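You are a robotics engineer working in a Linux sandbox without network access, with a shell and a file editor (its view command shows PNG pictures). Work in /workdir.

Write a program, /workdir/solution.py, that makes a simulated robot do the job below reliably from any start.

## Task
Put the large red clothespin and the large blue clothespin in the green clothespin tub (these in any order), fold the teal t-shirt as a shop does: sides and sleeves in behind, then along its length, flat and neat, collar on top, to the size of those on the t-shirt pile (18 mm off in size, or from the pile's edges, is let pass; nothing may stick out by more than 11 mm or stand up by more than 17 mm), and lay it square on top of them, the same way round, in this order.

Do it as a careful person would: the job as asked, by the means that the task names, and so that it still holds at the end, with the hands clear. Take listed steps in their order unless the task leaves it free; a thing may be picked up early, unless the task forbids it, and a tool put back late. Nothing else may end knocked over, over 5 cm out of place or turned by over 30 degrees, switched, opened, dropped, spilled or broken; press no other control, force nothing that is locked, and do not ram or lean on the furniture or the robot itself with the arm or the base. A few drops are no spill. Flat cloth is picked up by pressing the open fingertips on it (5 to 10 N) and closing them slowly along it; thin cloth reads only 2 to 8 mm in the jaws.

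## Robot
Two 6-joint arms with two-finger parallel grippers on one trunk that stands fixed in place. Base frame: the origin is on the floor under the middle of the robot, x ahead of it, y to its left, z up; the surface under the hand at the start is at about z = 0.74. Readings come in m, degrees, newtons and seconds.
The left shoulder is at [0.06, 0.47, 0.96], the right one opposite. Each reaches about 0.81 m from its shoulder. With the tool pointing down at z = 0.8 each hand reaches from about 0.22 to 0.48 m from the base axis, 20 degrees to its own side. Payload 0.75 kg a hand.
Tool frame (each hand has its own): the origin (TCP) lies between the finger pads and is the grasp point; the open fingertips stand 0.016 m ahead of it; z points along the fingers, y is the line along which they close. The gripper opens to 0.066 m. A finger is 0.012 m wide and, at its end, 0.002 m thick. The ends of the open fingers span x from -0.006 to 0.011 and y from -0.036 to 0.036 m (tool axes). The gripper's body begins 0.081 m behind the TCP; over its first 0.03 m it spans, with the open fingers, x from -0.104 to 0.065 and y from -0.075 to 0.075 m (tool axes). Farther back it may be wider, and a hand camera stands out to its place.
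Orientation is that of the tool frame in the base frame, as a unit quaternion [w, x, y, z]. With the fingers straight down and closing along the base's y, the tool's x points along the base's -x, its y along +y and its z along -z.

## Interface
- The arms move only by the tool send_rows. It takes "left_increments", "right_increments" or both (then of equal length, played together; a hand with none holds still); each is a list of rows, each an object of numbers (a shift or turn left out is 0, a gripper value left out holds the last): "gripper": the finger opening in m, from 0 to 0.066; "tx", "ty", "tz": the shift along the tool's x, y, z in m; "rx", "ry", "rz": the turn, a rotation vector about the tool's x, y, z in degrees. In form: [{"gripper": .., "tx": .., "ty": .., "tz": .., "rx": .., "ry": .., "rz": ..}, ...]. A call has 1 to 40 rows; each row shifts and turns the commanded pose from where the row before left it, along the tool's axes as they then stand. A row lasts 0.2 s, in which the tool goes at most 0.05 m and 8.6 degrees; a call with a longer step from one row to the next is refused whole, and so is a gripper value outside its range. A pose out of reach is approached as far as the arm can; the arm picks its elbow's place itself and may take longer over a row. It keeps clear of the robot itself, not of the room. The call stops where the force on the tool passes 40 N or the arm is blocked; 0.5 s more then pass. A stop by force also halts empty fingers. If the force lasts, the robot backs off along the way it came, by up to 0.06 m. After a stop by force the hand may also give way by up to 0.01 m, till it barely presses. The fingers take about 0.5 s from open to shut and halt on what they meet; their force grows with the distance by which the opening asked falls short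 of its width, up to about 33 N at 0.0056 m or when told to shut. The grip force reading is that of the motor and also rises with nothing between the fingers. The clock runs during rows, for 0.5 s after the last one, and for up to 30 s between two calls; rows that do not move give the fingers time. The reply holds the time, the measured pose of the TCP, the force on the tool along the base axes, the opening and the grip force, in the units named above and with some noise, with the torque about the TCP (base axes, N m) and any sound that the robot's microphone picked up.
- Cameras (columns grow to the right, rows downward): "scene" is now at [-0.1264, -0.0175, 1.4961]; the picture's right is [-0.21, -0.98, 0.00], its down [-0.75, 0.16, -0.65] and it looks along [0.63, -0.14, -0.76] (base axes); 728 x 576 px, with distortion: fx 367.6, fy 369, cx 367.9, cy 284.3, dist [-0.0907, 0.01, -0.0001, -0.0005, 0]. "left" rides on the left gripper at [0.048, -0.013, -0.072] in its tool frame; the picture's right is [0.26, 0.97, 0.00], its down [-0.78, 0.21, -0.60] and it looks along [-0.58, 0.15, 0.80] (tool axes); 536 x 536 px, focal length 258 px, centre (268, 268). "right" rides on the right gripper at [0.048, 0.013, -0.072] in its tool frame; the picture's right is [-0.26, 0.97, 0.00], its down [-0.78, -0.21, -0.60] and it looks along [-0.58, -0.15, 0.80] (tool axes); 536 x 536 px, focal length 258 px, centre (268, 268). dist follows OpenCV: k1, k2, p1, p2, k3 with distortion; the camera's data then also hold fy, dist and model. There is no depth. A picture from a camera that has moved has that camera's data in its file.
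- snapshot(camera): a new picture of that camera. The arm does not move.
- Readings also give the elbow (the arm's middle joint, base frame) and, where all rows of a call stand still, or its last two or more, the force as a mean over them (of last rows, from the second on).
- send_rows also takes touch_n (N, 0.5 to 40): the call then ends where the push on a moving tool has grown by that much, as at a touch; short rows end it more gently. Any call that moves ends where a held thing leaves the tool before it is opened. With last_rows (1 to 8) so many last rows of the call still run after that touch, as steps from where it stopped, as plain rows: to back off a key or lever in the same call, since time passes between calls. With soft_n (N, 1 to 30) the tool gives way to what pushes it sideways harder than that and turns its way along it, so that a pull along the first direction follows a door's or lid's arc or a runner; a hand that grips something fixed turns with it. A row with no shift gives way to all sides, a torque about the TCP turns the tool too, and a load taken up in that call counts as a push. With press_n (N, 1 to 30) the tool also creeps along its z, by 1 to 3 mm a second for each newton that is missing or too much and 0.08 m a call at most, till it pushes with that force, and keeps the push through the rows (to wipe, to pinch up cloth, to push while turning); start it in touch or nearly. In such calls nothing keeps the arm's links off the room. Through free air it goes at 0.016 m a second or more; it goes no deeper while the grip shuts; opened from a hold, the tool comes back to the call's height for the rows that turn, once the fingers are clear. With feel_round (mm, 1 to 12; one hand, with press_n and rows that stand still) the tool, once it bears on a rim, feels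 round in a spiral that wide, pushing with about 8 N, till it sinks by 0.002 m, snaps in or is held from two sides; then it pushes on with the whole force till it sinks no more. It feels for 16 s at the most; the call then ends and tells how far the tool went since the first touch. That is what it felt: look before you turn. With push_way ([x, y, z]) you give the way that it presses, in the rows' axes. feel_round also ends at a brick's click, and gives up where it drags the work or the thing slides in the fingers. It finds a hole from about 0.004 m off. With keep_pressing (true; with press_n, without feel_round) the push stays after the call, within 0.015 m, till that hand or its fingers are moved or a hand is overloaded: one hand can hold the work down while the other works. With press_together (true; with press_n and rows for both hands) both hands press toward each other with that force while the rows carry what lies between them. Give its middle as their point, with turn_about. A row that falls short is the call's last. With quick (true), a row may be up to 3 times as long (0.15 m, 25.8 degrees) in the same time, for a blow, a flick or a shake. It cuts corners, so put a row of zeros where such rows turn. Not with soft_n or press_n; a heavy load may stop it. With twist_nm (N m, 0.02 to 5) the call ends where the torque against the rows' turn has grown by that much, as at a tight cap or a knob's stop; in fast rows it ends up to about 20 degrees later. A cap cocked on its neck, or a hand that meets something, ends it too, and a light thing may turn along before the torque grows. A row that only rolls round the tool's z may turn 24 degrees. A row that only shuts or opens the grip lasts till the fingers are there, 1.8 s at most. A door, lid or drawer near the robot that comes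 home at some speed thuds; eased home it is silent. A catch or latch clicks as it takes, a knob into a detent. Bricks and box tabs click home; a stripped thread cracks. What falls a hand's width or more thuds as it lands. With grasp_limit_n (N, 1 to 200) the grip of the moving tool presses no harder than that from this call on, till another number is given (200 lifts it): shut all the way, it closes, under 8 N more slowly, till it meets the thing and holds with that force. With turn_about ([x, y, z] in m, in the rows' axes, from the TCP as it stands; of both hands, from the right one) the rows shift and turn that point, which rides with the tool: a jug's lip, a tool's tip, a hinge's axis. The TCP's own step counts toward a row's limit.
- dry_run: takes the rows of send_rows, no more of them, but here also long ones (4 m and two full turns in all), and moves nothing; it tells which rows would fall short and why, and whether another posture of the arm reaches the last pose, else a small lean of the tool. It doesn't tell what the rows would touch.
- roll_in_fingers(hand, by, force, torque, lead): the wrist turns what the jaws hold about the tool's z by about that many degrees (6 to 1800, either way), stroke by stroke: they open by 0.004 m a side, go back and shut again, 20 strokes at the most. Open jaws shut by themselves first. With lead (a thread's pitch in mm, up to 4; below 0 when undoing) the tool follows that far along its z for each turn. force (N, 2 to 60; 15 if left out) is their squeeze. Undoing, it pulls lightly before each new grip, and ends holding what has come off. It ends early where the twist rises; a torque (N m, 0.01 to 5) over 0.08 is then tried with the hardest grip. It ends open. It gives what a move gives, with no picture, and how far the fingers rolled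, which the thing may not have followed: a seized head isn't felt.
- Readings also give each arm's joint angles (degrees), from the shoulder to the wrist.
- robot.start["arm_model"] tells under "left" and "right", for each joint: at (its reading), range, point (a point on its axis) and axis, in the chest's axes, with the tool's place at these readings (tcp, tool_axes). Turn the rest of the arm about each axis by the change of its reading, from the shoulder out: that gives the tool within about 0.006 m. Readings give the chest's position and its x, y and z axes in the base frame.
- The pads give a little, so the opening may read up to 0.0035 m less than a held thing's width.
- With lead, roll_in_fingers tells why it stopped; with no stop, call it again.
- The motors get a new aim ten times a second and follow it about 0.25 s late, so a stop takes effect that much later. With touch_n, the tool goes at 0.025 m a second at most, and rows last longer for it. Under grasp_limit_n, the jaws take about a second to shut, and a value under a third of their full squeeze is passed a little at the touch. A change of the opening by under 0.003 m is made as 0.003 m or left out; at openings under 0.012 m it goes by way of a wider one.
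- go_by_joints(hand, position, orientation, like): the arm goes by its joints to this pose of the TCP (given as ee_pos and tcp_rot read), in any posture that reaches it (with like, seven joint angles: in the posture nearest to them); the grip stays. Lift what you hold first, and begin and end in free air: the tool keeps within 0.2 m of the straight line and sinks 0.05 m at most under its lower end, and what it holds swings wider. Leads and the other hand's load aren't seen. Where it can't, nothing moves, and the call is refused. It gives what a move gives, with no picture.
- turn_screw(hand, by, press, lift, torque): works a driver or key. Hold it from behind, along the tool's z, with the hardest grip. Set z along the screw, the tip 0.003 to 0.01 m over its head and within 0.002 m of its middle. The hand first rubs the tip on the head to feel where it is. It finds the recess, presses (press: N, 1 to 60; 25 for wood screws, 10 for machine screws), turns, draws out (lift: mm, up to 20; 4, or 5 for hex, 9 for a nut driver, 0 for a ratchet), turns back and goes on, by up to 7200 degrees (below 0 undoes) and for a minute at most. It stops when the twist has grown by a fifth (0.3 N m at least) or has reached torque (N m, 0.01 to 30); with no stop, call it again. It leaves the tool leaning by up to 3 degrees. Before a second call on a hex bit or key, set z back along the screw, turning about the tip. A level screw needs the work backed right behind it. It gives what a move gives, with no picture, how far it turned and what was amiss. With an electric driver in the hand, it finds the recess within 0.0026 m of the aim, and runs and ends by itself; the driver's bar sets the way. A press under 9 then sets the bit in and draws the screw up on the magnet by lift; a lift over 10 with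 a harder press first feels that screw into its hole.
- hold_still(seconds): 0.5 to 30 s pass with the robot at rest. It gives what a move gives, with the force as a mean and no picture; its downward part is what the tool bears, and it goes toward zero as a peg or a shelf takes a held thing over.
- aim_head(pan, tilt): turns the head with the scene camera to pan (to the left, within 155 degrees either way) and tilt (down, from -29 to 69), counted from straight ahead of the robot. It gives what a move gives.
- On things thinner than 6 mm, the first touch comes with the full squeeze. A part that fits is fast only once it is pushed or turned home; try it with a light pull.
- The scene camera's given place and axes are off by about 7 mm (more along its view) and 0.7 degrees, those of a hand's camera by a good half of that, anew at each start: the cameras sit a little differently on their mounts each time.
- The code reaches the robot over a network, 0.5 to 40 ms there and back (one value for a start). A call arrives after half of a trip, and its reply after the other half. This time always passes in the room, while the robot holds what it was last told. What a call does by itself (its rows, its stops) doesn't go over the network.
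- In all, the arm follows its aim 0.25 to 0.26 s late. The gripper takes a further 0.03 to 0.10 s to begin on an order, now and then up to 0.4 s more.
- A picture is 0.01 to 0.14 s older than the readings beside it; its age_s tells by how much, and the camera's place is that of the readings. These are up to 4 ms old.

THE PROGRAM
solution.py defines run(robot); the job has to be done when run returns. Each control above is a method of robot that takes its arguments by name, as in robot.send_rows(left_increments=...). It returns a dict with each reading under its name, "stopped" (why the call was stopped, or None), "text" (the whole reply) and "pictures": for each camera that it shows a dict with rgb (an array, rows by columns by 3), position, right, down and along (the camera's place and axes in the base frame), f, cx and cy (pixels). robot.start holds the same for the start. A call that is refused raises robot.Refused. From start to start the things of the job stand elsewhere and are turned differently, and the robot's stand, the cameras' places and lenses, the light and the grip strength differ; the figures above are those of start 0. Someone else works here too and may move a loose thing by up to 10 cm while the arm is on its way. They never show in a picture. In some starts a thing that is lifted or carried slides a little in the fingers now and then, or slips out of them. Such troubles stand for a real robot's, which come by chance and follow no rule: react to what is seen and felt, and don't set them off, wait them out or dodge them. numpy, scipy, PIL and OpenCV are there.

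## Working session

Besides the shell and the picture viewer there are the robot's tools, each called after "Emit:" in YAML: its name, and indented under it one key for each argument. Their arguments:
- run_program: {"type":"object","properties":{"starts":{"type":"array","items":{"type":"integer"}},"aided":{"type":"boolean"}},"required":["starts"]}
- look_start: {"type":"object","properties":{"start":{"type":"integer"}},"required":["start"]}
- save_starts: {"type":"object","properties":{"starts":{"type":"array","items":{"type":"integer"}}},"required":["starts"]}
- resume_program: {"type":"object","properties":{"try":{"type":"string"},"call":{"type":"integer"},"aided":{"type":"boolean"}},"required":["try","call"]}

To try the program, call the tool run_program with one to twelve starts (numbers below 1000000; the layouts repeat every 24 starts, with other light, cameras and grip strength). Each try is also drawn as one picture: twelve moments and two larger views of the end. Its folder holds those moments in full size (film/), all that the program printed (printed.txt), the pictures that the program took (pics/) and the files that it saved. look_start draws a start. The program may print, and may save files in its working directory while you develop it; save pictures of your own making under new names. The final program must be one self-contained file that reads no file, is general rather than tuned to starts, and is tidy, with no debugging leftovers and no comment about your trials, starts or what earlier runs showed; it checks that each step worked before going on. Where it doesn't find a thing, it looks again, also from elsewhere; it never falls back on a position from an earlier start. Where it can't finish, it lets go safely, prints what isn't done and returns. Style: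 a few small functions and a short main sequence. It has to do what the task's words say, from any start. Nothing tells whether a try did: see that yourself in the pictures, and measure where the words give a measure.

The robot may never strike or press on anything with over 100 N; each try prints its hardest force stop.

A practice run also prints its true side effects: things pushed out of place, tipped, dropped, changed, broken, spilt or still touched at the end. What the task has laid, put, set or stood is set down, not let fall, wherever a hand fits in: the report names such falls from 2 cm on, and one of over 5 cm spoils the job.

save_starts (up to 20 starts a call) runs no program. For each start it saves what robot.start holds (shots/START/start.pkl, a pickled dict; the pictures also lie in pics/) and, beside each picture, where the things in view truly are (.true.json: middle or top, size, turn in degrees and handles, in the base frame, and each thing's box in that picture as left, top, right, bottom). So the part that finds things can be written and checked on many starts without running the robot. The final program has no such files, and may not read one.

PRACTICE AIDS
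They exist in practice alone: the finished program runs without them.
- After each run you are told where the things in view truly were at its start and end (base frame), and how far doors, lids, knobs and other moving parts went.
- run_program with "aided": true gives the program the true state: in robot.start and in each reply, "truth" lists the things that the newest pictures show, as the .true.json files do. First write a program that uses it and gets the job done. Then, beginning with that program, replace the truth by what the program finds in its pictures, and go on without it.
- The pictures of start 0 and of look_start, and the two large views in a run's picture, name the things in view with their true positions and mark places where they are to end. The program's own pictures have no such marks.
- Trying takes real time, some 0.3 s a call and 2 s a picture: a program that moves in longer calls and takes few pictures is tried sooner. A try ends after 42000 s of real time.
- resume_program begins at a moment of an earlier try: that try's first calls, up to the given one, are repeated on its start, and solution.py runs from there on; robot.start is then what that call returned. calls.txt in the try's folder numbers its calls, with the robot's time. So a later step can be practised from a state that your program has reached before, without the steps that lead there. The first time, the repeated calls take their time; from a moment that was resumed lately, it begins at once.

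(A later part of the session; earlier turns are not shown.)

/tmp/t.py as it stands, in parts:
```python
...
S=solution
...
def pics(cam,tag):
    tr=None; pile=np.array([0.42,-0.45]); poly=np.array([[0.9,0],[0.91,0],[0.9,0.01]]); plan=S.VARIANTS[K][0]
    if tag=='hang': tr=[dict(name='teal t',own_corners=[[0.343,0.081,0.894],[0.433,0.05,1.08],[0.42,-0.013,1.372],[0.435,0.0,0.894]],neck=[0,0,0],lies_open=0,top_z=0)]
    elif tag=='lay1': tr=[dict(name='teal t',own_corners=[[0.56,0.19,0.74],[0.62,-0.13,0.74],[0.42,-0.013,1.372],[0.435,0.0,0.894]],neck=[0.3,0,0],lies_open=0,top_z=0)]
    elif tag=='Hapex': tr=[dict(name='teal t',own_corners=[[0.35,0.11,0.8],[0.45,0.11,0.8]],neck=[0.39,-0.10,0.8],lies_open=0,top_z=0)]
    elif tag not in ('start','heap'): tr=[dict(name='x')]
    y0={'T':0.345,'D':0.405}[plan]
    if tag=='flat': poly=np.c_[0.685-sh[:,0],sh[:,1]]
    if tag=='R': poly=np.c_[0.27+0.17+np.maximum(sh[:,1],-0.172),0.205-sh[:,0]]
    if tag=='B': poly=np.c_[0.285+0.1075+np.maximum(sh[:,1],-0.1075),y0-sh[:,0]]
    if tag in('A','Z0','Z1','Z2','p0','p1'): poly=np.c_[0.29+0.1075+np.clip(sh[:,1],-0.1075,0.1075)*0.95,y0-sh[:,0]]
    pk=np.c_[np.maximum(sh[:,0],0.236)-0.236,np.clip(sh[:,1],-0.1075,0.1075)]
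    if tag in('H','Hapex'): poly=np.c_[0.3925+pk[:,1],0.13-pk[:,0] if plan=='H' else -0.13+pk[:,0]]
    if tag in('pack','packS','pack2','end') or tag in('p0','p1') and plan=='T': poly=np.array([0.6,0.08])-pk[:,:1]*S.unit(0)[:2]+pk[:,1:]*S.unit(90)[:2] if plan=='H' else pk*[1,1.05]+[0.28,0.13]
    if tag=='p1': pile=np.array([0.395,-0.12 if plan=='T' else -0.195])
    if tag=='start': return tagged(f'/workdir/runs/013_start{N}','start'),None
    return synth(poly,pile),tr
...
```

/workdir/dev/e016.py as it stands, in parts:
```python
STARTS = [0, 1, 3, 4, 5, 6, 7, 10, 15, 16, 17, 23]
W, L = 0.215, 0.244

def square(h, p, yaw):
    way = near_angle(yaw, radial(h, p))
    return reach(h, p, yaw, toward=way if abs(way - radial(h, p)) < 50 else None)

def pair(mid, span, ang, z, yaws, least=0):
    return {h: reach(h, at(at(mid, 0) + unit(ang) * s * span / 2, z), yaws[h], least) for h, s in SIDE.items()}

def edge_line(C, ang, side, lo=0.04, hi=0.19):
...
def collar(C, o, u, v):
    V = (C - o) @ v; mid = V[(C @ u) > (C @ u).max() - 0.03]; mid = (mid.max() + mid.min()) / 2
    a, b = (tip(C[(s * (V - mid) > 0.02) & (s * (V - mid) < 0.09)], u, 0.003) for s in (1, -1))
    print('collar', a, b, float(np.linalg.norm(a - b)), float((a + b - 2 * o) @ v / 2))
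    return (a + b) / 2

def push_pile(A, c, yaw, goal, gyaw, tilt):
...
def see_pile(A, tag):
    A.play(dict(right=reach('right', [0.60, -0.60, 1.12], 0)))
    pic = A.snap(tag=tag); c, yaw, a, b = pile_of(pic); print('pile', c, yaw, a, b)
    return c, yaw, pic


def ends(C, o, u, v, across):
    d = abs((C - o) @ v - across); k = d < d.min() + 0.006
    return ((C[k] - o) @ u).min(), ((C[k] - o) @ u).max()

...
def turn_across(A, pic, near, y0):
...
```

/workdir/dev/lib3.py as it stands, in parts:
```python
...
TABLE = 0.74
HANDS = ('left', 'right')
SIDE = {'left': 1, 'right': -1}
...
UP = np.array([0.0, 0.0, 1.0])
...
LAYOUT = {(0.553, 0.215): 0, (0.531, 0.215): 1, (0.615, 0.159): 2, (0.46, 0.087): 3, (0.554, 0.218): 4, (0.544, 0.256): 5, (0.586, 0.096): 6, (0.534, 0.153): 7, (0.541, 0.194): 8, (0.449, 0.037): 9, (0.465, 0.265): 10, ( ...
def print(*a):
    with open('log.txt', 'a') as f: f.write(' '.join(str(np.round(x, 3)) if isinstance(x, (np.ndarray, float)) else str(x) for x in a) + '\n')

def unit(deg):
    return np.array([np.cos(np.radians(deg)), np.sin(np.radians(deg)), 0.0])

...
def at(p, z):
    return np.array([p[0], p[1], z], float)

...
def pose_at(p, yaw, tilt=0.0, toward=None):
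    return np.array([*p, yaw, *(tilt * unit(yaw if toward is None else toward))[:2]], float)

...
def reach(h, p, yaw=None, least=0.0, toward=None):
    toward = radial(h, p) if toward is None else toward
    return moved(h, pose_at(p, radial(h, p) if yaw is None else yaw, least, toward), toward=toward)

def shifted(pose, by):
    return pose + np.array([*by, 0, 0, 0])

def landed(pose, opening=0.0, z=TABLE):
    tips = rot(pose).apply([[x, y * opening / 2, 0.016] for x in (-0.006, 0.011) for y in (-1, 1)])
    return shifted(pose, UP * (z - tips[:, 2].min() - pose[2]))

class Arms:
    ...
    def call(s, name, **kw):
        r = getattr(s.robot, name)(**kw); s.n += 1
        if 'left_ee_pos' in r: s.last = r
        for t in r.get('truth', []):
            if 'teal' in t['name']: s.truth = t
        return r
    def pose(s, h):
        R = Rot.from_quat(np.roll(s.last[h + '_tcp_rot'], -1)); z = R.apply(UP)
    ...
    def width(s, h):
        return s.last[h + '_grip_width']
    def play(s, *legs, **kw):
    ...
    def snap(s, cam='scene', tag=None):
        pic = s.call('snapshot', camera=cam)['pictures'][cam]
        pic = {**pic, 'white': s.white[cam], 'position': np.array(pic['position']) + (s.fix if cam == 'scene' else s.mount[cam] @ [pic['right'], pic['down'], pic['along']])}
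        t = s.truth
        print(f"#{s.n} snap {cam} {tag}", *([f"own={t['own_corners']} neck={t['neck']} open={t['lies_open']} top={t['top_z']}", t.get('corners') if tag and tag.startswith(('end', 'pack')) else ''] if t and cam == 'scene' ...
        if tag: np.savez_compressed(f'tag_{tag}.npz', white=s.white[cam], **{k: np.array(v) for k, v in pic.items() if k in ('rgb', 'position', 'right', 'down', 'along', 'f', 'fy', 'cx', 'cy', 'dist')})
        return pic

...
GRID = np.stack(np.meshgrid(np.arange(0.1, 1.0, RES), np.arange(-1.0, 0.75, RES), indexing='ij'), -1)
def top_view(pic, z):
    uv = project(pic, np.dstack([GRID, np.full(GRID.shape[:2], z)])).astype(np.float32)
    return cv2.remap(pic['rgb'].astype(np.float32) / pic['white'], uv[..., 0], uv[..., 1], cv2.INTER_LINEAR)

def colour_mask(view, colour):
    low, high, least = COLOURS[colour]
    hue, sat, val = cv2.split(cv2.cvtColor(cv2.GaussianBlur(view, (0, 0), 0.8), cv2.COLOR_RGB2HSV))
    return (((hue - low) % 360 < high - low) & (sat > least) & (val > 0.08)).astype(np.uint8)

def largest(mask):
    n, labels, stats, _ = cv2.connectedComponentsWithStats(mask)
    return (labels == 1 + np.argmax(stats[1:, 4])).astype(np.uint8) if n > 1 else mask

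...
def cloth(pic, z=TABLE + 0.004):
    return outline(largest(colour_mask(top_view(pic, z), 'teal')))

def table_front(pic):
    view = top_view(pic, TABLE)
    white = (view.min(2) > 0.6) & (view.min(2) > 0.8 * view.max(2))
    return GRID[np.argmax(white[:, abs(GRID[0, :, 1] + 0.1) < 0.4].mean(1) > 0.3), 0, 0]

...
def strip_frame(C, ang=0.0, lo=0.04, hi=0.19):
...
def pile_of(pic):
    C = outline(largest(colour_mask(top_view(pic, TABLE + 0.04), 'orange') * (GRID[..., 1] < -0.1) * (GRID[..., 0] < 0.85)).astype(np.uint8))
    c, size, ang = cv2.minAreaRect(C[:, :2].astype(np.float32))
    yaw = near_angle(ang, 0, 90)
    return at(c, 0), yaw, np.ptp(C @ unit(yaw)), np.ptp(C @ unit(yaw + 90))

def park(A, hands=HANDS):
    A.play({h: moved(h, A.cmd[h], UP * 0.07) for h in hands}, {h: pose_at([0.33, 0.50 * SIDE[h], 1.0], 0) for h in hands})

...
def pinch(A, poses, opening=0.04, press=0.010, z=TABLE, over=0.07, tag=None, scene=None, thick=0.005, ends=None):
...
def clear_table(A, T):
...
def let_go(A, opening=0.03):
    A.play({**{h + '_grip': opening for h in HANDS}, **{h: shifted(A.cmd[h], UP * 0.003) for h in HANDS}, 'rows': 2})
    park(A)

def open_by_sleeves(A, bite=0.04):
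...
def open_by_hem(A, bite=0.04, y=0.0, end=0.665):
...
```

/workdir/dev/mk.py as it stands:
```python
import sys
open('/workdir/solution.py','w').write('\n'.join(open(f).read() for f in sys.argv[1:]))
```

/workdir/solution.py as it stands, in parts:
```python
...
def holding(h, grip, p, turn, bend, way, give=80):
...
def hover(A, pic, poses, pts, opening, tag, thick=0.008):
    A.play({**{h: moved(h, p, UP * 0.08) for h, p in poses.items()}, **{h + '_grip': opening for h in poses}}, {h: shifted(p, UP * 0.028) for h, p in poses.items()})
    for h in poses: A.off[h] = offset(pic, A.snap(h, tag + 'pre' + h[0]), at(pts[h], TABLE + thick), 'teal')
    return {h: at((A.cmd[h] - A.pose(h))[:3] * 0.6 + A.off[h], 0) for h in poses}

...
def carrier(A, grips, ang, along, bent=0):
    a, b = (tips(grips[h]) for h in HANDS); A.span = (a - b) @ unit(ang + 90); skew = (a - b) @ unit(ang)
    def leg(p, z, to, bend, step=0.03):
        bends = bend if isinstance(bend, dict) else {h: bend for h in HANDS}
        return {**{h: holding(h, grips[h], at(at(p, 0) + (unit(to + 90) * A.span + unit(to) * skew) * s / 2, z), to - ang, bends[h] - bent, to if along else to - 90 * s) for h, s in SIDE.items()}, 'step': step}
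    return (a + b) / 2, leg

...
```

View /tmp/m1.png

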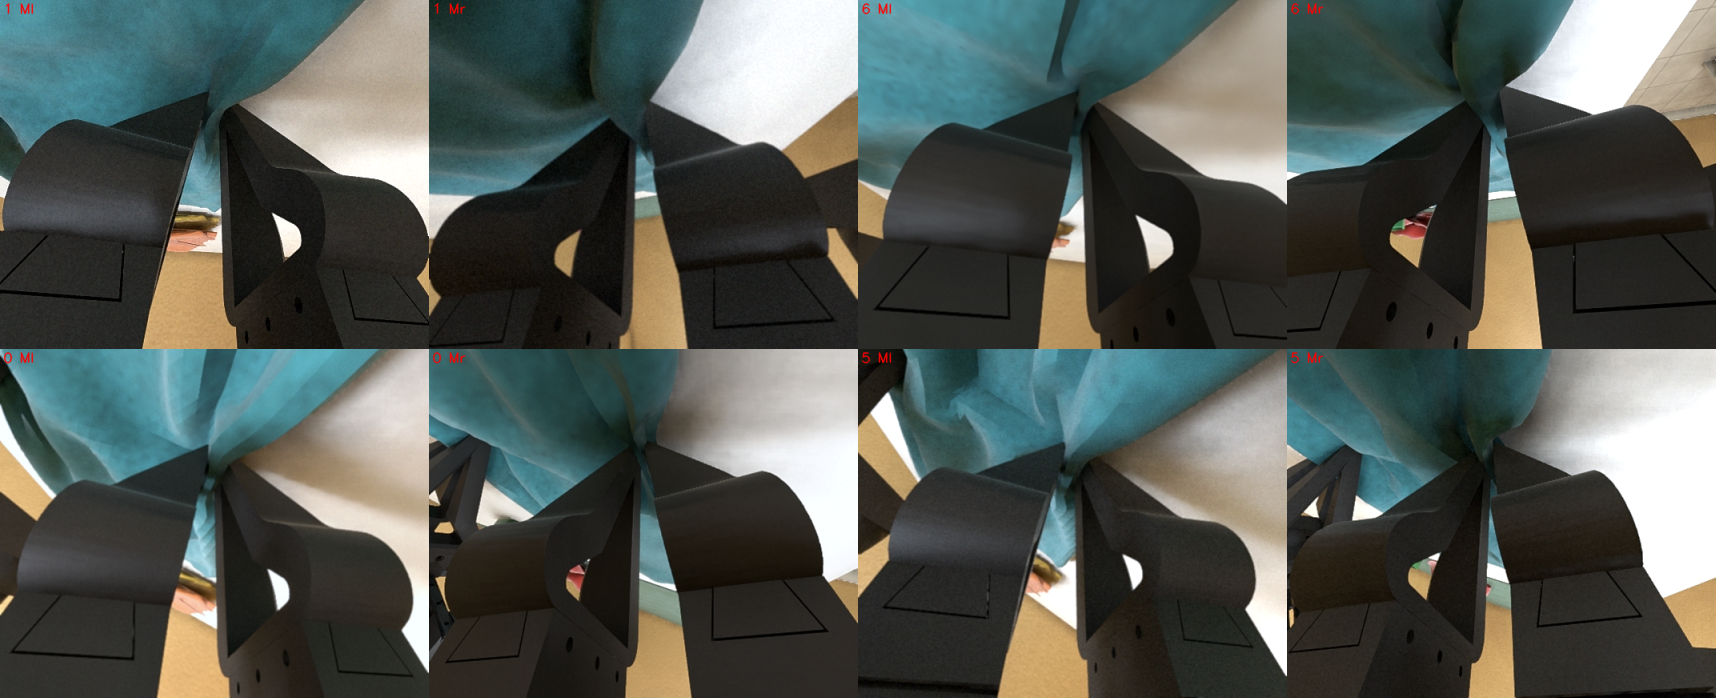

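```bash
cd /workdir; cp dev/e.py dev/e017.py
python3 - <<'E'
import re
old=open('/workdir/dev/e017.py').read()
def grab(name):
    m=re.search(r'^def '+name+r'\(.*?(?=^def |^[A-Z]+ = |\Z)',old,re.S|re.M); return m[0].rstrip()+'\n\n'
lib=open('/workdir/dev/lib3.py').read().replace("* (GRID[..., 1] < -0.1) *","* (GRID[..., 1] < 0.05) *")
lib=lib.replace("            if 'teal' in t['name']: s.truth = t\n","            if 'teal' in t['name']: s.truth = t\n        if r.get('truth'): s.things = r['truth']\n")
lib+="\nW, L = 0.215, 0.244\nTRIES = sorted(((b, t) for b in range(-40, 81, 4) for t in range(-60, 61, 4)), key=lambda q: np.hypot(0.4 * q[0], q[1]))\n\n"
for n in 'square pair edge_line collar push_pile see_pile ends turn_across pose_of tips wrist holding hover carrier'.split(): lib+=grab(n)
open('/workdir/dev/lib4.py','w').write(lib)
E
cat > dev/e.py <<'E'
STARTS = [0, 1, 3, 4, 5, 6, 7, 10, 15, 16, 17, 23]
TOP = 0.781

def take_fold_line(A, pic, tag, vh):
    for k in range(3):
        C = cloth(pic); o, ang = edge_line(C, -90, 1, 0.04, 0.19); u, v = unit(ang), unit(ang + 90)
        o = o - v * 0.1725; neck = collar(C, o, u, v); vs = np.clip((neck - o) @ v, -0.015, 0.015) + W / 2 - 0.004
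        pts = {'left': o + v * vh + u * (ends(C, o, u, v, vh)[0] + 0.014), 'right': o + v * vs + u * (ends(C, o, u, v, vs)[1] - 0.017)}
        yaws = {h: ang + 90 - 90 * s for h, s in SIDE.items()}
        ok = pinch(A, {h: square(h, at(p, 0.76), yaws[h]) for h, p in pts.items()}, 0.042 + 0.006 * k, scene=pic, tag=f'{tag}{k}')
        if ok and A.width('left') > 0.0033 or k == 2: break
        let_go(A, 0.05); pic = A.snap()
    pts = {h: p + A.off[h] for h, p in pts.items()}
    return (pts['left'] + pts['right']) / 2, np.linalg.norm(pts['left'] - pts['right']) + 0.014, ang

def widths(pic, y0, at_u=(0.015, 0.06, 0.15, 0.24, 0.33, 0.39, 0.42)):
    C = cloth(pic, TABLE + 0.008); U = y0 + 0.012 - C[:, 1]
    us = np.arange(0.10, 0.35, 0.02); line = np.polyfit(us, [C[abs(U - u) < 0.004, 0].max() for u in us], 1)
    out = np.array([np.polyval(line, u) - C[abs(U - u) < abs(U - u).min() + 0.004, 0].min() for u in at_u])
    print('widths', out, 'far', line)
    return out

def z_fold(A, pic, far, y0, vh, want):
    m, span, ang = take_fold_line(A, pic, 'Z', vh); yaws = {'left': -90, 'right': 90}
    home = {'left': [far - (W / 2 - vh), y0], 'right': [far, y0 - span]}
    e = {'left': -0.172 + 1.2 * (0.208 - want[0]) + (0.1 - vh) * 0.5, 'right': -0.180}
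    leg = lambda k, x, z, step=0.03: {**{h: reach(h, at(home[h], 0.756 + z) + [k * e[h] + x, 0, 0], yaws[h]) for h in HANDS}, 'step': step}
    A.play({**pair([m[0] - 0.04, m[1]], span, ang + 180, 0.90, yaws), 'step': 0.035})
    for i in range(3):
        A.play(leg(0, -0.05, 0.2, 0.04), leg(0.5, 0.05, 0.39, 0.04), leg(1, 0.17, 0.41), dict(rows=2),
               leg(1, 0.13, 0.385, 0.025), leg(1, 0.08, 0.355, 0.025), leg(1, 0, 0.275), leg(1, -0.085, 0.195), leg(1, -0.07, 0.165),
               leg(0.2, -0.085, 0.10), leg(0, -0.06, 0.05, 0.02), leg(0, 0, 0.012, 0.02))
        w = widths(A.snap(tag=f'Z{i}'), y0); off = {'left': (w[0] + w[1]) / 2 - want[0], 'right': (w[4] + w[5] + w[6]) / 3 - want[1]}
        print('Z lay', e, off)
        if max(map(abs, off.values())) < 0.008 or i == 2: break
        for h in HANDS: e[h] += float(np.clip(off[h] / 0.65, -0.03, 0.03))
    let_go(A, 0.022)
    pic = A.snap(tag='strip'); widths(pic, y0)
    return pic

def shoulder_grips(A, pic, anchored, inset, deep):
    C = cloth(pic, TABLE + 0.008); o, ang, half, length = strip_frame(C, -90, 0.08, 0.38); print('strip', o, ang, half, length)
    u, v = unit(ang), unit(ang + 90)
    edge = dict(zip(HANDS[::-1], ends(C, o, v, u, length - 0.075)))
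    corner = np.mean([ends(C, o, u, v, edge[h] - s * 0.012)[1] - 0.008 for h, s in SIDE.items()]); print('corner', corner, edge)
    corner = np.clip(corner, length - 0.05, length - 0.03)
    pins = {h: o + u * (corner - deep) + v * (edge[h] - s * inset) for h, s in SIDE.items()}
    opening = 0.066 if anchored else 0.046; tilt = 7 * anchored
    def pose(h, w, z):
        p = at(pins[h] + u * (w if anchored else opening) / 2, z)
        return landed(holding(h, pose_at(p, ang + 90, 40 * (h == 'right'), ang + 90), p, 0, -tilt, ang, 0), w, z)
    fix = hover(A, pic, {h: pose(h, opening, TABLE) for h in HANDS}, {h: pins[h] + u * deep for h in HANDS}, opening, 'S')
    at_ = lambda w, z, **k: {**{h: shifted(pose(h, w, z), fix[h]) for h in HANDS}, **{h + '_grip': w for h in HANDS}, **k}
    A.play(at_(opening, TABLE + 0.015), at_(opening, TABLE - 0.006, step=0.012))
    z = {h: float(A.pose(h)[2] - A.cmd[h][2]) for h in HANDS}; print('contact', z)
    for h in HANDS: fix[h] = fix[h] + UP * np.clip(z[h] - 0.010, -0.004, 0.006)
    z = TABLE - (0.006 if anchored else 0.011)
    A.play(*[at_(opening * k, z, rows=2) for k in (0.75, 0.45)], at_(0.014, z, rows=2), at_(0.0, z))
    for h in HANDS: A.snap(h, 'S' + h[0])
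    print('pinched S', [A.width(h) for h in HANDS])
    return dict(A.cmd), ang, corner - deep + (0 if anchored else 0.004), length

def extents(pic, o, yaw, z, at_s, at_v):
    C = cloth(pic, z); w, v = unit(yaw), unit(yaw + 90)
    across = np.array([ends(C, o, v, w, s) for s in at_s]); along = np.array([ends(C, o, w, v, a) for a in at_v])
    print('extents v', np.round(across.T * 1000).astype(int).tolist(), 's', np.round(along.T * 1000).astype(int).tolist())
    return across, along

def s_fold(A, grips, ang, hang, length, c, yaw, anchored, stretch, lays):
    m, carry = carrier(A, grips, ang, True); A.span += stretch; w, v = unit(yaw), unit(yaw + 90); o = c - w * L / 2
    hem, side, end = 0.23, 0.0, 0.252 - (length - hang); print('hang', hang, 'end', end, 'span', A.span)
    leg = lambda s, h, bend=10, step=0.028: carry(o + w * s + v * side, TOP + h, yaw, bend, step)
    A.play(carry(m - unit(ang) * 0.03, 0.84, ang, 0), carry(m - unit(ang) * 0.08, TABLE + hang + 0.02, ang, 0, 0.04))
    A.snap(tag='up')
    A.play(carry([0.46, 0.02], TOP + hang + 0.04, -45, 20, 0.035))
    for i in range(lays):
        A.play(leg(hem + 0.025, hang + 0.035, 40), dict(rows=2)); A.snap(tag=f'hang{i}')
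        A.play(leg(hem + 0.01, hang + 0.005, 40, 0.02), leg(hem - 0.045, hang - 0.04, 40, 0.02), leg(-0.035, hang - hem - 0.005, 10), leg(-0.025, hang - hem - 0.03, 10))
        mid, _ = extents(A.snap(tag=f'mid{i}'), o, yaw, TOP + 0.008, (0.16, 0.20), (-0.06, 0, 0.06))
        bend = 10 if anchored else 35
        A.play(leg(0.06, 0.135, bend, 0.022), leg(end - 0.045, 0.09, bend, 0.02), leg(end - 0.012, 0.06, bend, 0.02), leg(end - (0.004 if anchored else 0.024), 0.026, bend, 0.015), leg(end, 0.018, bend, 0.012))
        across, along = extents(A.snap(tag=f'laid{i}'), o, yaw, TOP + 0.015, (0.03, 0.07, 0.11), (-0.06, 0, 0.06))
        if i == lays - 1: break
        side -= float(np.clip(across.mean(), -0.025, 0.025)); hem -= float(np.clip(1.6 * (along[:, 0].mean() + 0.003), -0.04, 0.04)); print('correct', side, hem)
        A.play(leg(0.10, 0.15), leg(0.13, hang - 0.06, 30, 0.035))
    out = lambda s, h, g: {**{k: landed(shifted(A.cmd[k], w * s), g, TOP + h) for k in HANDS}, 'left_grip': g, 'right_grip': g, 'step': 0.012}
    A.play({**out(0.012, 0.02, 0.028), 'rows': 2}, out(0.065, 0.035, 0.028))
    park(A)
    return o

# anchored, inset, deep, stretch, vh, (hem width, shoulder width)
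VARIANTS = [(1, 0.02, 0.038, 0.012, 0.082, (0.178, 0.208)), (0, 0.02, 0.04, 0.012, 0.082, (0.178, 0.208)), (1, 0.03, 0.038, 0.012, 0.072, (0.16, 0.208)), (0, 0.03, 0.048, 0.012, 0.072, (0.16, 0.208)),
            (1, 0.02, 0.038, 0.022, 0.092, (0.19, 0.208)), (0, 0.02, 0.04, 0.022, 0.092, (0.19, 0.208)), (1, 0.013, 0.03, 0.012, 0.082, (0.178, 0.208)), (0, 0.013, 0.032, 0.012, 0.082, (0.178, 0.208)),
            (1, 0.03, 0.045, 0.022, 0.082, (0.178, 0.208)), (0, 0.03, 0.048, 0.022, 0.082, (0.178, 0.208)), (1, 0.02, 0.03, 0.005, 0.072, (0.17, 0.208)), (0, 0.02, 0.032, 0.005, 0.072, (0.17, 0.208))]

def run(robot):
    A = Arms(robot); A.off = {}
    T = {t['name']: t for t in robot.start['truth']}
    k = STARTS.index(LAYOUT[tuple(T['peg tub']['top'][:2])])
    anchored, inset, deep, stretch, vh, want = VARIANTS[k]; print('variant', VARIANTS[k])
    A.call('aim_head', pan=0, tilt=46)
    park(A)
    pic = A.snap(tag='start'); view = top_view(pic, 0.752); front = table_front(pic)
    seen = [GRID[largest(colour_mask(view, c) * (GRID[..., 1] < 0.42) * (GRID[..., 1] > -0.1)) > 0].mean(0) for c in ('red', 'blue')]
    A.fix = at(np.mean([T[f'large {c} clothespin']['centre'][:2] for c in ('red', 'blue')], 0) - np.mean(seen, 0), 0); print('fix', A.fix, 'front', front)
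    near = max(0.285, front + A.fix[0] + 0.025)
    clear_table(A, T); park(A, ['left'])
    open_by_sleeves(A)
    pic = open_by_hem(A)
    pic = turn_across(A, pic, near, 0.19)
    pic = z_fold(A, pic, near + 0.205, 0.44, vh, want)
    left = cloth(pic)[:, 1].min() - 0.025
    home = c, yaw, pic = see_pile(A, 'p0')
    for i in range(2):
        goal = np.array([near + 0.11, left - W / 2, 0])
        if abs(c[1] - goal[1]) < 0.02: break
        push_pile(A, c, yaw, goal, 0, 15)
        c, yaw, pic = see_pile(A, 'p1')
    print('things', [t for t in A.things if 'pile' in t['name'] or 'tee' in t['name']])
    grips, ang, hang, length = shoulder_grips(A, pic, anchored, inset, deep)
    if min(A.width(h) for h in HANDS) < 0.001: return
    o = s_fold(A, grips, ang, hang, length, c, yaw, anchored, stretch, 2)
    extents(A.snap(tag='end'), o, yaw, TOP + 0.015, (0.03, 0.08, 0.13, 0.18), (-0.09, -0.055, 0, 0.055, 0.09))
    A.play(dict(right=reach('right', at(c - unit(yaw) * 0.10, 0.95), yaw), right_grip=0.066)); A.snap('right', 'endr')
    push_pile(A, c, yaw, home[0], home[1], 22)
    see_pile(A, 'back')
E
python3 dev/mk.py dev/lib4.py dev/e.py
python3 - <<'E'
s=open('/tmp/t.py').read()
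s=s.replace("; plan=S.VARIANTS[K][0]","").replace("y0={'T':0.345,'D':0.405}[plan]","y0=0.452; plan='D'").replace("('A','Z0','Z1','Z2','p0','p1')","('strip','Z0','Z1','Z2','p0','p1')")
s=s.replace("    if tag=='p1': pile=np.array([0.395,-0.12 if plan=='T' else -0.195])","    if tag=='p1': pile=np.array([0.395,-0.165])\n    if tag and tag[:3] in('mid','lai','end'): poly=pk*0.95+[0.262,-0.16]")
open('/workdir/dev/t.py','w').write(s)
E
mkdir -p /tmp/w; cd /tmp/w; rm -f log.txt; python3 /workdir/dev/t.py 0 1 2>&1 | tail -40; sed -n '/^strip/,$p' log.txt | cut -c1-130 | head -70
```

```text
WRIST left [ 0.398 -0.086  1.14 ] [  81.   64. -175.] t 166.7
WRIST left [ 0.416 -0.085  1.15 ] [ 80.  56. 180.] t 166.7
WRIST left [ 0.434 -0.083  1.159] [ 80.  49. 174.] t 166.7
WRIST left [ 0.542 -0.076  1.215] [117.   6. 107.] t 166.7
WRIST left [ 0.56  -0.075  1.224] [-180.    4.   38.] t 166.7
WRIST left [ 0.56  -0.075  1.224] [-180.    4.   38.] t 166.7
WRIST left [ 0.56  -0.075  1.224] [-180.    4.   38.] t 166.7
WRIST left [ 0.556 -0.074  1.22 ] [116.   2. 108.] t 169.6
WRIST left [ 0.553 -0.072  1.216] [ 69.   5. 163.] t 169.6
WRIST left [ 0.549 -0.071  1.212] [  56.    9. -178.] t 169.6
FAR left [ 0.474 -0.078  0.829] 0.598
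FAR left [ 0.484 -0.077  0.832] 0.602
FAR left [ 0.495 -0.076  0.835] 0.607
FAR left [ 0.505 -0.075  0.838] 0.612
FAR left [ 0.505 -0.075  0.873] 0.598
0 200.6
WRIST left [ 0.398 -0.086  1.143] [  80.   64. -175.] t 167.1
WRIST left [ 0.416 -0.085  1.152] [ 80.  56. 179.] t 167.1
WRIST left [ 0.434 -0.083  1.161] [ 80.  49. 173.] t 167.1
WRIST left [ 0.542 -0.076  1.217] [133.   8.  90.] t 167.1
WRIST left [ 0.56  -0.075  1.226] [-180.    6.   37.] t 167.1
WRIST left [ 0.56  -0.075  1.226] [-180.    6.   37.] t 167.1
WRIST left [ 0.56  -0.075  1.226] [-180.    6.   37.] t 167.1
WRIST left [ 0.556 -0.074  1.222] [157.   4.  67.] t 170.0
WRIST left [ 0.553 -0.072  1.218] [ 98.   3. 132.] t 170.0
WRIST left [ 0.549 -0.071  1.214] [ 59.   6. 178.] t 170.0
WRIST left [ 0.545 -0.069  1.21 ] [  46.    9. -163.] t 170.0
FAR left [ 0.483 -0.078  0.832] 0.598
FAR left [ 0.493 -0.077  0.835] 0.602
FAR left [ 0.504 -0.076  0.838] 0.606
1 200.8
strip [0.394 0.456 0.   ] -90.193 0.101 0.476
corner 0.447 {'right': np.float64(-0.10040111937303484), 'left': np.float64(0.10163807500650962)}
#64 t=144.5 r=1 l [0.469 0.013 0.791] [-2 24  7] err=[0 0 0] F=[-0.2, -0.3, 0.4] w=0.066
#64 t=144.5 r=1 r [0.303 0.013 0.791] [-3 40  6] err=[0 0 0] F=[0.2, 0.8, 0.0] w=0.066
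#65 snap left Sprel
#66 snap right Sprer
#67 t=145.6 r=1 l [0.469 0.013 0.757] [-2 24  7] err=[0 0 0] F=[-0.2, -0.3, 0.4] w=0.066
#67 t=145.6 r=1 r [0.303 0.013 0.757] [-3 40  6] err=[0 0 0] F=[0.2, 0.8, 0.0] w=0.066
contact {'left': -7.882583474838611e-15, 'right': 3.9968028886505635e-15}
#68 t=147.5 r=1 l [0.473 0.046 0.748] [-1 12  7] err=[0 0 0] F=[-0.2, -0.3, 0.4] w=0.004
#68 t=147.5 r=1 r [0.303 0.046 0.749] [-3 40  6] err=[0 0 0] F=[0.2, 0.8, 0.0] w=0.004
#69 snap left Sl
#70 snap right Sr
pinched S [0.004, 0.004]
hang 0.408 end 0.184 span 0.174
#71 t=150.6 r=1 l [0.478 0.135 1.182] [  4  17 -28] err=[0 0 0] F=[-0.2, -0.3, 0.4] w=0.004
#71 t=150.6 r=1 r [0.297 0.118 1.178] [-18  44  38] err=[0 0 0] F=[0.2, 0.8, 0.0] w=0.004
#72 snap scene up own=[[0.485, -0.216, 0.743], [0.425, -0.2, 0.741], [0.506, -0.033, 0.741], [0.524, -0.251, 0.745]] neck=[0.539, 
#73 t=153.1 r=1 l [0.511 0.09  1.239] [ 51  47 -27] err=[0 0 0] F=[-0.2, -0.3, 0.4] w=0.004
#73 t=153.1 r=1 r [ 0.39  -0.046  1.242] [50 39 24] err=[0 0 0] F=[0.2, 0.8, 0.0] w=0.004
#74 t=155.8 r=1 l [ 0.505 -0.05   1.226] [ 68  73 -37] err=[0 0 0] F=[-0.2, -0.3, 0.4] w=0.004
#74 t=155.8 r=1 r [ 0.528 -0.241  1.236] [108  23  44] err=[0 0 0] F=[0.2, 0.8, 0.0] w=0.004
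#75 snap scene hang0 own=[[0.485, -0.216, 0.743], [0.425, -0.2, 0.741], [0.506, -0.033, 0.741], [0.524, -0.251, 0.745]] neck=[0.53
#76 t=160.1 r=1 l [ 0.235 -0.083  0.945] [91 15 -3] err=[0 0 0] F=[-0.2, -0.3, 0.4] w=0.004
#76 t=160.1 r=1 r [ 0.256 -0.267  0.943] [97 -1 40] err=[0 0 0] F=[0.2, 0.8, 0.0] w=0.004
#77 snap scene mid0 own=[[0.485, -0.216, 0.743], [0.425, -0.2, 0.741], [0.506, -0.033, 0.741], [0.524, -0.251, 0.745]] neck=[0.539
extents v [[-74, 46], [109, 66]] s [[-43, -36, -32], [171, 174, 191]]
#78 t=163.8 r=1 l [ 0.437 -0.063  0.811] [85 43  0] err=[0 0 0] F=[-0.2, -0.3, 0.4] w=0.004
#78 t=163.8 r=1 r [ 0.464 -0.247  0.813] [97 -1 40] err=[0 0 0] F=[0.2, 0.8, 0.0] w=0.004
#79 snap scene laid0 own=[[0.485, -0.216, 0.743], [0.425, -0.2, 0.741], [0.506, -0.033, 0.741], [0.524, -0.251, 0.745]] neck=[0.53
extents v [[-72, -78, -80], [120, 118, 114]] s [[-45, -40, -36], [165, 168, 185]]
correct -0.02 0.27
#80 t=166.7 r=2 l [ 0.38  -0.087  1.131] [ 78  83 -10] err=[0 0 0] F=[-0.2, -0.3, 0.4] w=0.004
#80 t=166.7 r=2 r [ 0.408 -0.273  1.142] [104  15  43] err=[0 0 0] F=[0.2, 0.8, 0.0] w=0.004
#81 t=169.6 r=2 l [ 0.56  -0.075  1.224] [ 95  69 -75] err=[0 0 0] F=[-0.2, -0.3, 0.4] w=0.004
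#81 t=169.6 r=2 r [ 0.569 -0.258  1.235] [111  29  46] err=[0 0 0] F=[0.2, 0.8, 0.0] w=0.004
#82 snap scene hang1 own=[[0.485, -0.216, 0.743], [0.425, -0.2, 0.741], [0.506, -0.033, 0.741], [0.524, -0.251, 0.745]] neck=[0.53
#83 t=175.5 r=2 l [ 0.233 -0.103  0.903] [82 31 -1] err=[0 0 0] F=[-0.2, -0.3, 0.4] w=0.004
#83 t=175.5 r=2 r [ 0.258 -0.287  0.903] [97 -1 40] err=[0 0 0] F=[0.2, 0.8, 0.0] w=0.004
#84 snap scene mid1 own=[[0.485, -0.216, 0.743], [0.425, -0.2, 0.741], [0.506, -0.033, 0.741], [0.524, -0.251, 0.745]] neck=[0.539
extents v [[-74, 46], [109, 66]] s [[-43, -36, -32], [171, 174, 191]]
#85 t=179.8 r=2 l [ 0.441 -0.081  0.811] [91 36 -9] err=[0 0 0] F=[-0.2, -0.3, 0.4] w=0.004
#85 t=179.8 r=2 r [ 0.466 -0.268  0.813] [97 -1 40] err=[0 0 0] F=[0.2, 0.8, 0.0] w=0.004
#86 snap scene laid1 own=[[0.485, -0.216, 0.743], [0.425, -0.2, 0.741], [0.506, -0.033, 0.741], [0.524, -0.251, 0.745]] neck=[0.53
extents v [[-72, -78, -80], [120, 118, 114]] s [[-45, -40, -36], [165, 168, 185]]
#87 t=181.7 r=2 l [ 0.505 -0.075  0.838] [91 36 -9] err=[0 0 0] F=[-0.2, -0.3, 0.4] w=0.028
#87 t=181.7 r=2 r [ 0.531 -0.261  0.836] [97 -1 40] err=[0 0 0] F=[0.2, 0.8, 0.0] w=0.028
#88 t=185.4 r=2 l [0.33 0.5  1.  ] [0 0 0] err=[0 0 0] F=[-0.2, -0.3, 0.4] w=0.028
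#88 t=185.4 r=2 r [ 0.33 -0.5   1.  ] [0 0 0] err=[0 0 0] F=[0.2, 0.8, 0.0] w=0.028
#89 snap scene end own=[[0.485, -0.216, 0.743], [0.425, -0.2, 0.741], [0.506, -0.033, 0.741], [0.524, -0.251, 0.745]] neck=[0.539,
extents v [[-72, -78, -82, -43], [120, 115, 110, 79]] s [[68, -45, -40, -36, -31], [145, 169, 168, 185, 172]]
#90 t=187.5 r=2 r [ 0.295 -0.167  0.95 ] [5 0 0] err=[0 0 0] F=[0.2, 0.8, 0.0] w=0.066
#91 snap right endr
push -0.001 -0.286 -0.008 0.001
#92 t=196.0 r=2 r [ 0.407 -0.302  0.759] [ 95   2 -22] err=[   1  -11 -120] F=[0.2, 0.8, 0.0] w=0.066
#93 t=197.5 r=2 r [ 0.406 -0.291  0.879] [ 95   2 -22] err=[0 0 0] F=[0.2, 0.8, 0.0] w=0.066
#94 t=200.6 r=2 r [ 0.6  -0.6   1.12] [ 0 23 -6] err=[0 0 0] F=[0.2, 0.8, 0.0] w=0.066
#95 snap scene back own=[[0.485, -0.216, 0.743], [0.425, -0.2, 0.741], [0.506, -0.033, 0.741], [0.524, -0.251, 0.745]] neck=[0.539
pile [ 0.419 -0.442  0.   ] 4.97 0.247 0.218
mount {'scene': array([0., 0., 0.]), 'left': array([ 0.00136602, -0.00121923, -0.00073812]), 'right': array([ 2.21270318e-05,  2.0
variant (0, 0.02, 0.04, 0.012, 0.082, (0.178, 0.208))
#2 t=2.9 r=0 l [0.33 0.5  1.  ] [0 0 0] err=[0 0 0] F=[-0.2, -0.3, 0.4] w=0.066
#2 t=2.9 r=0 r [ 0.33 -0.5   1.  ] [0 0 0] err=[0 0 0] F=[0.2, 0.8, 0.0] w=0.066
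#3 snap scene start own=[[0.485, -0.216, 0.743], [0.425, -0.2, 0.741], [0.506, -0.033, 0.741], [0.524, -0.251, 0.745]] neck=[0.539
fix [-0.002  0.007  0.   ] front 0.226
#4 t=6.8 r=0 l [0.292 0.067 0.757] [-13   0   0] err=[0 0 0] F=[-0.2, -0.3, 0.4] w=0.004
#5 t=10.5 r=0 l [0.539 0.208 0.843] [-64   0   0] err=[0 0 0] F=[-0.2, -0.3, 0.4] w=0.028
#6 t=13.2 r=0 l [0.448 0.064 0.757] [-96   0   0] err=[0 0 0] F=[-0.2, -0.3, 0.4] w=0.004
#7 t=16.5 r=0 l [0.567 0.222 0.843] [-64   0   0] err=[0 0 0] F=[-0.2, -0.3, 0.4] w=0.028
#8 t=18.2 r=0 l [0.596 0.236 0.777] [-64   0   0] err=[0 0 0] F=[-0.2, -0.3, 0.4] w=0.004
```

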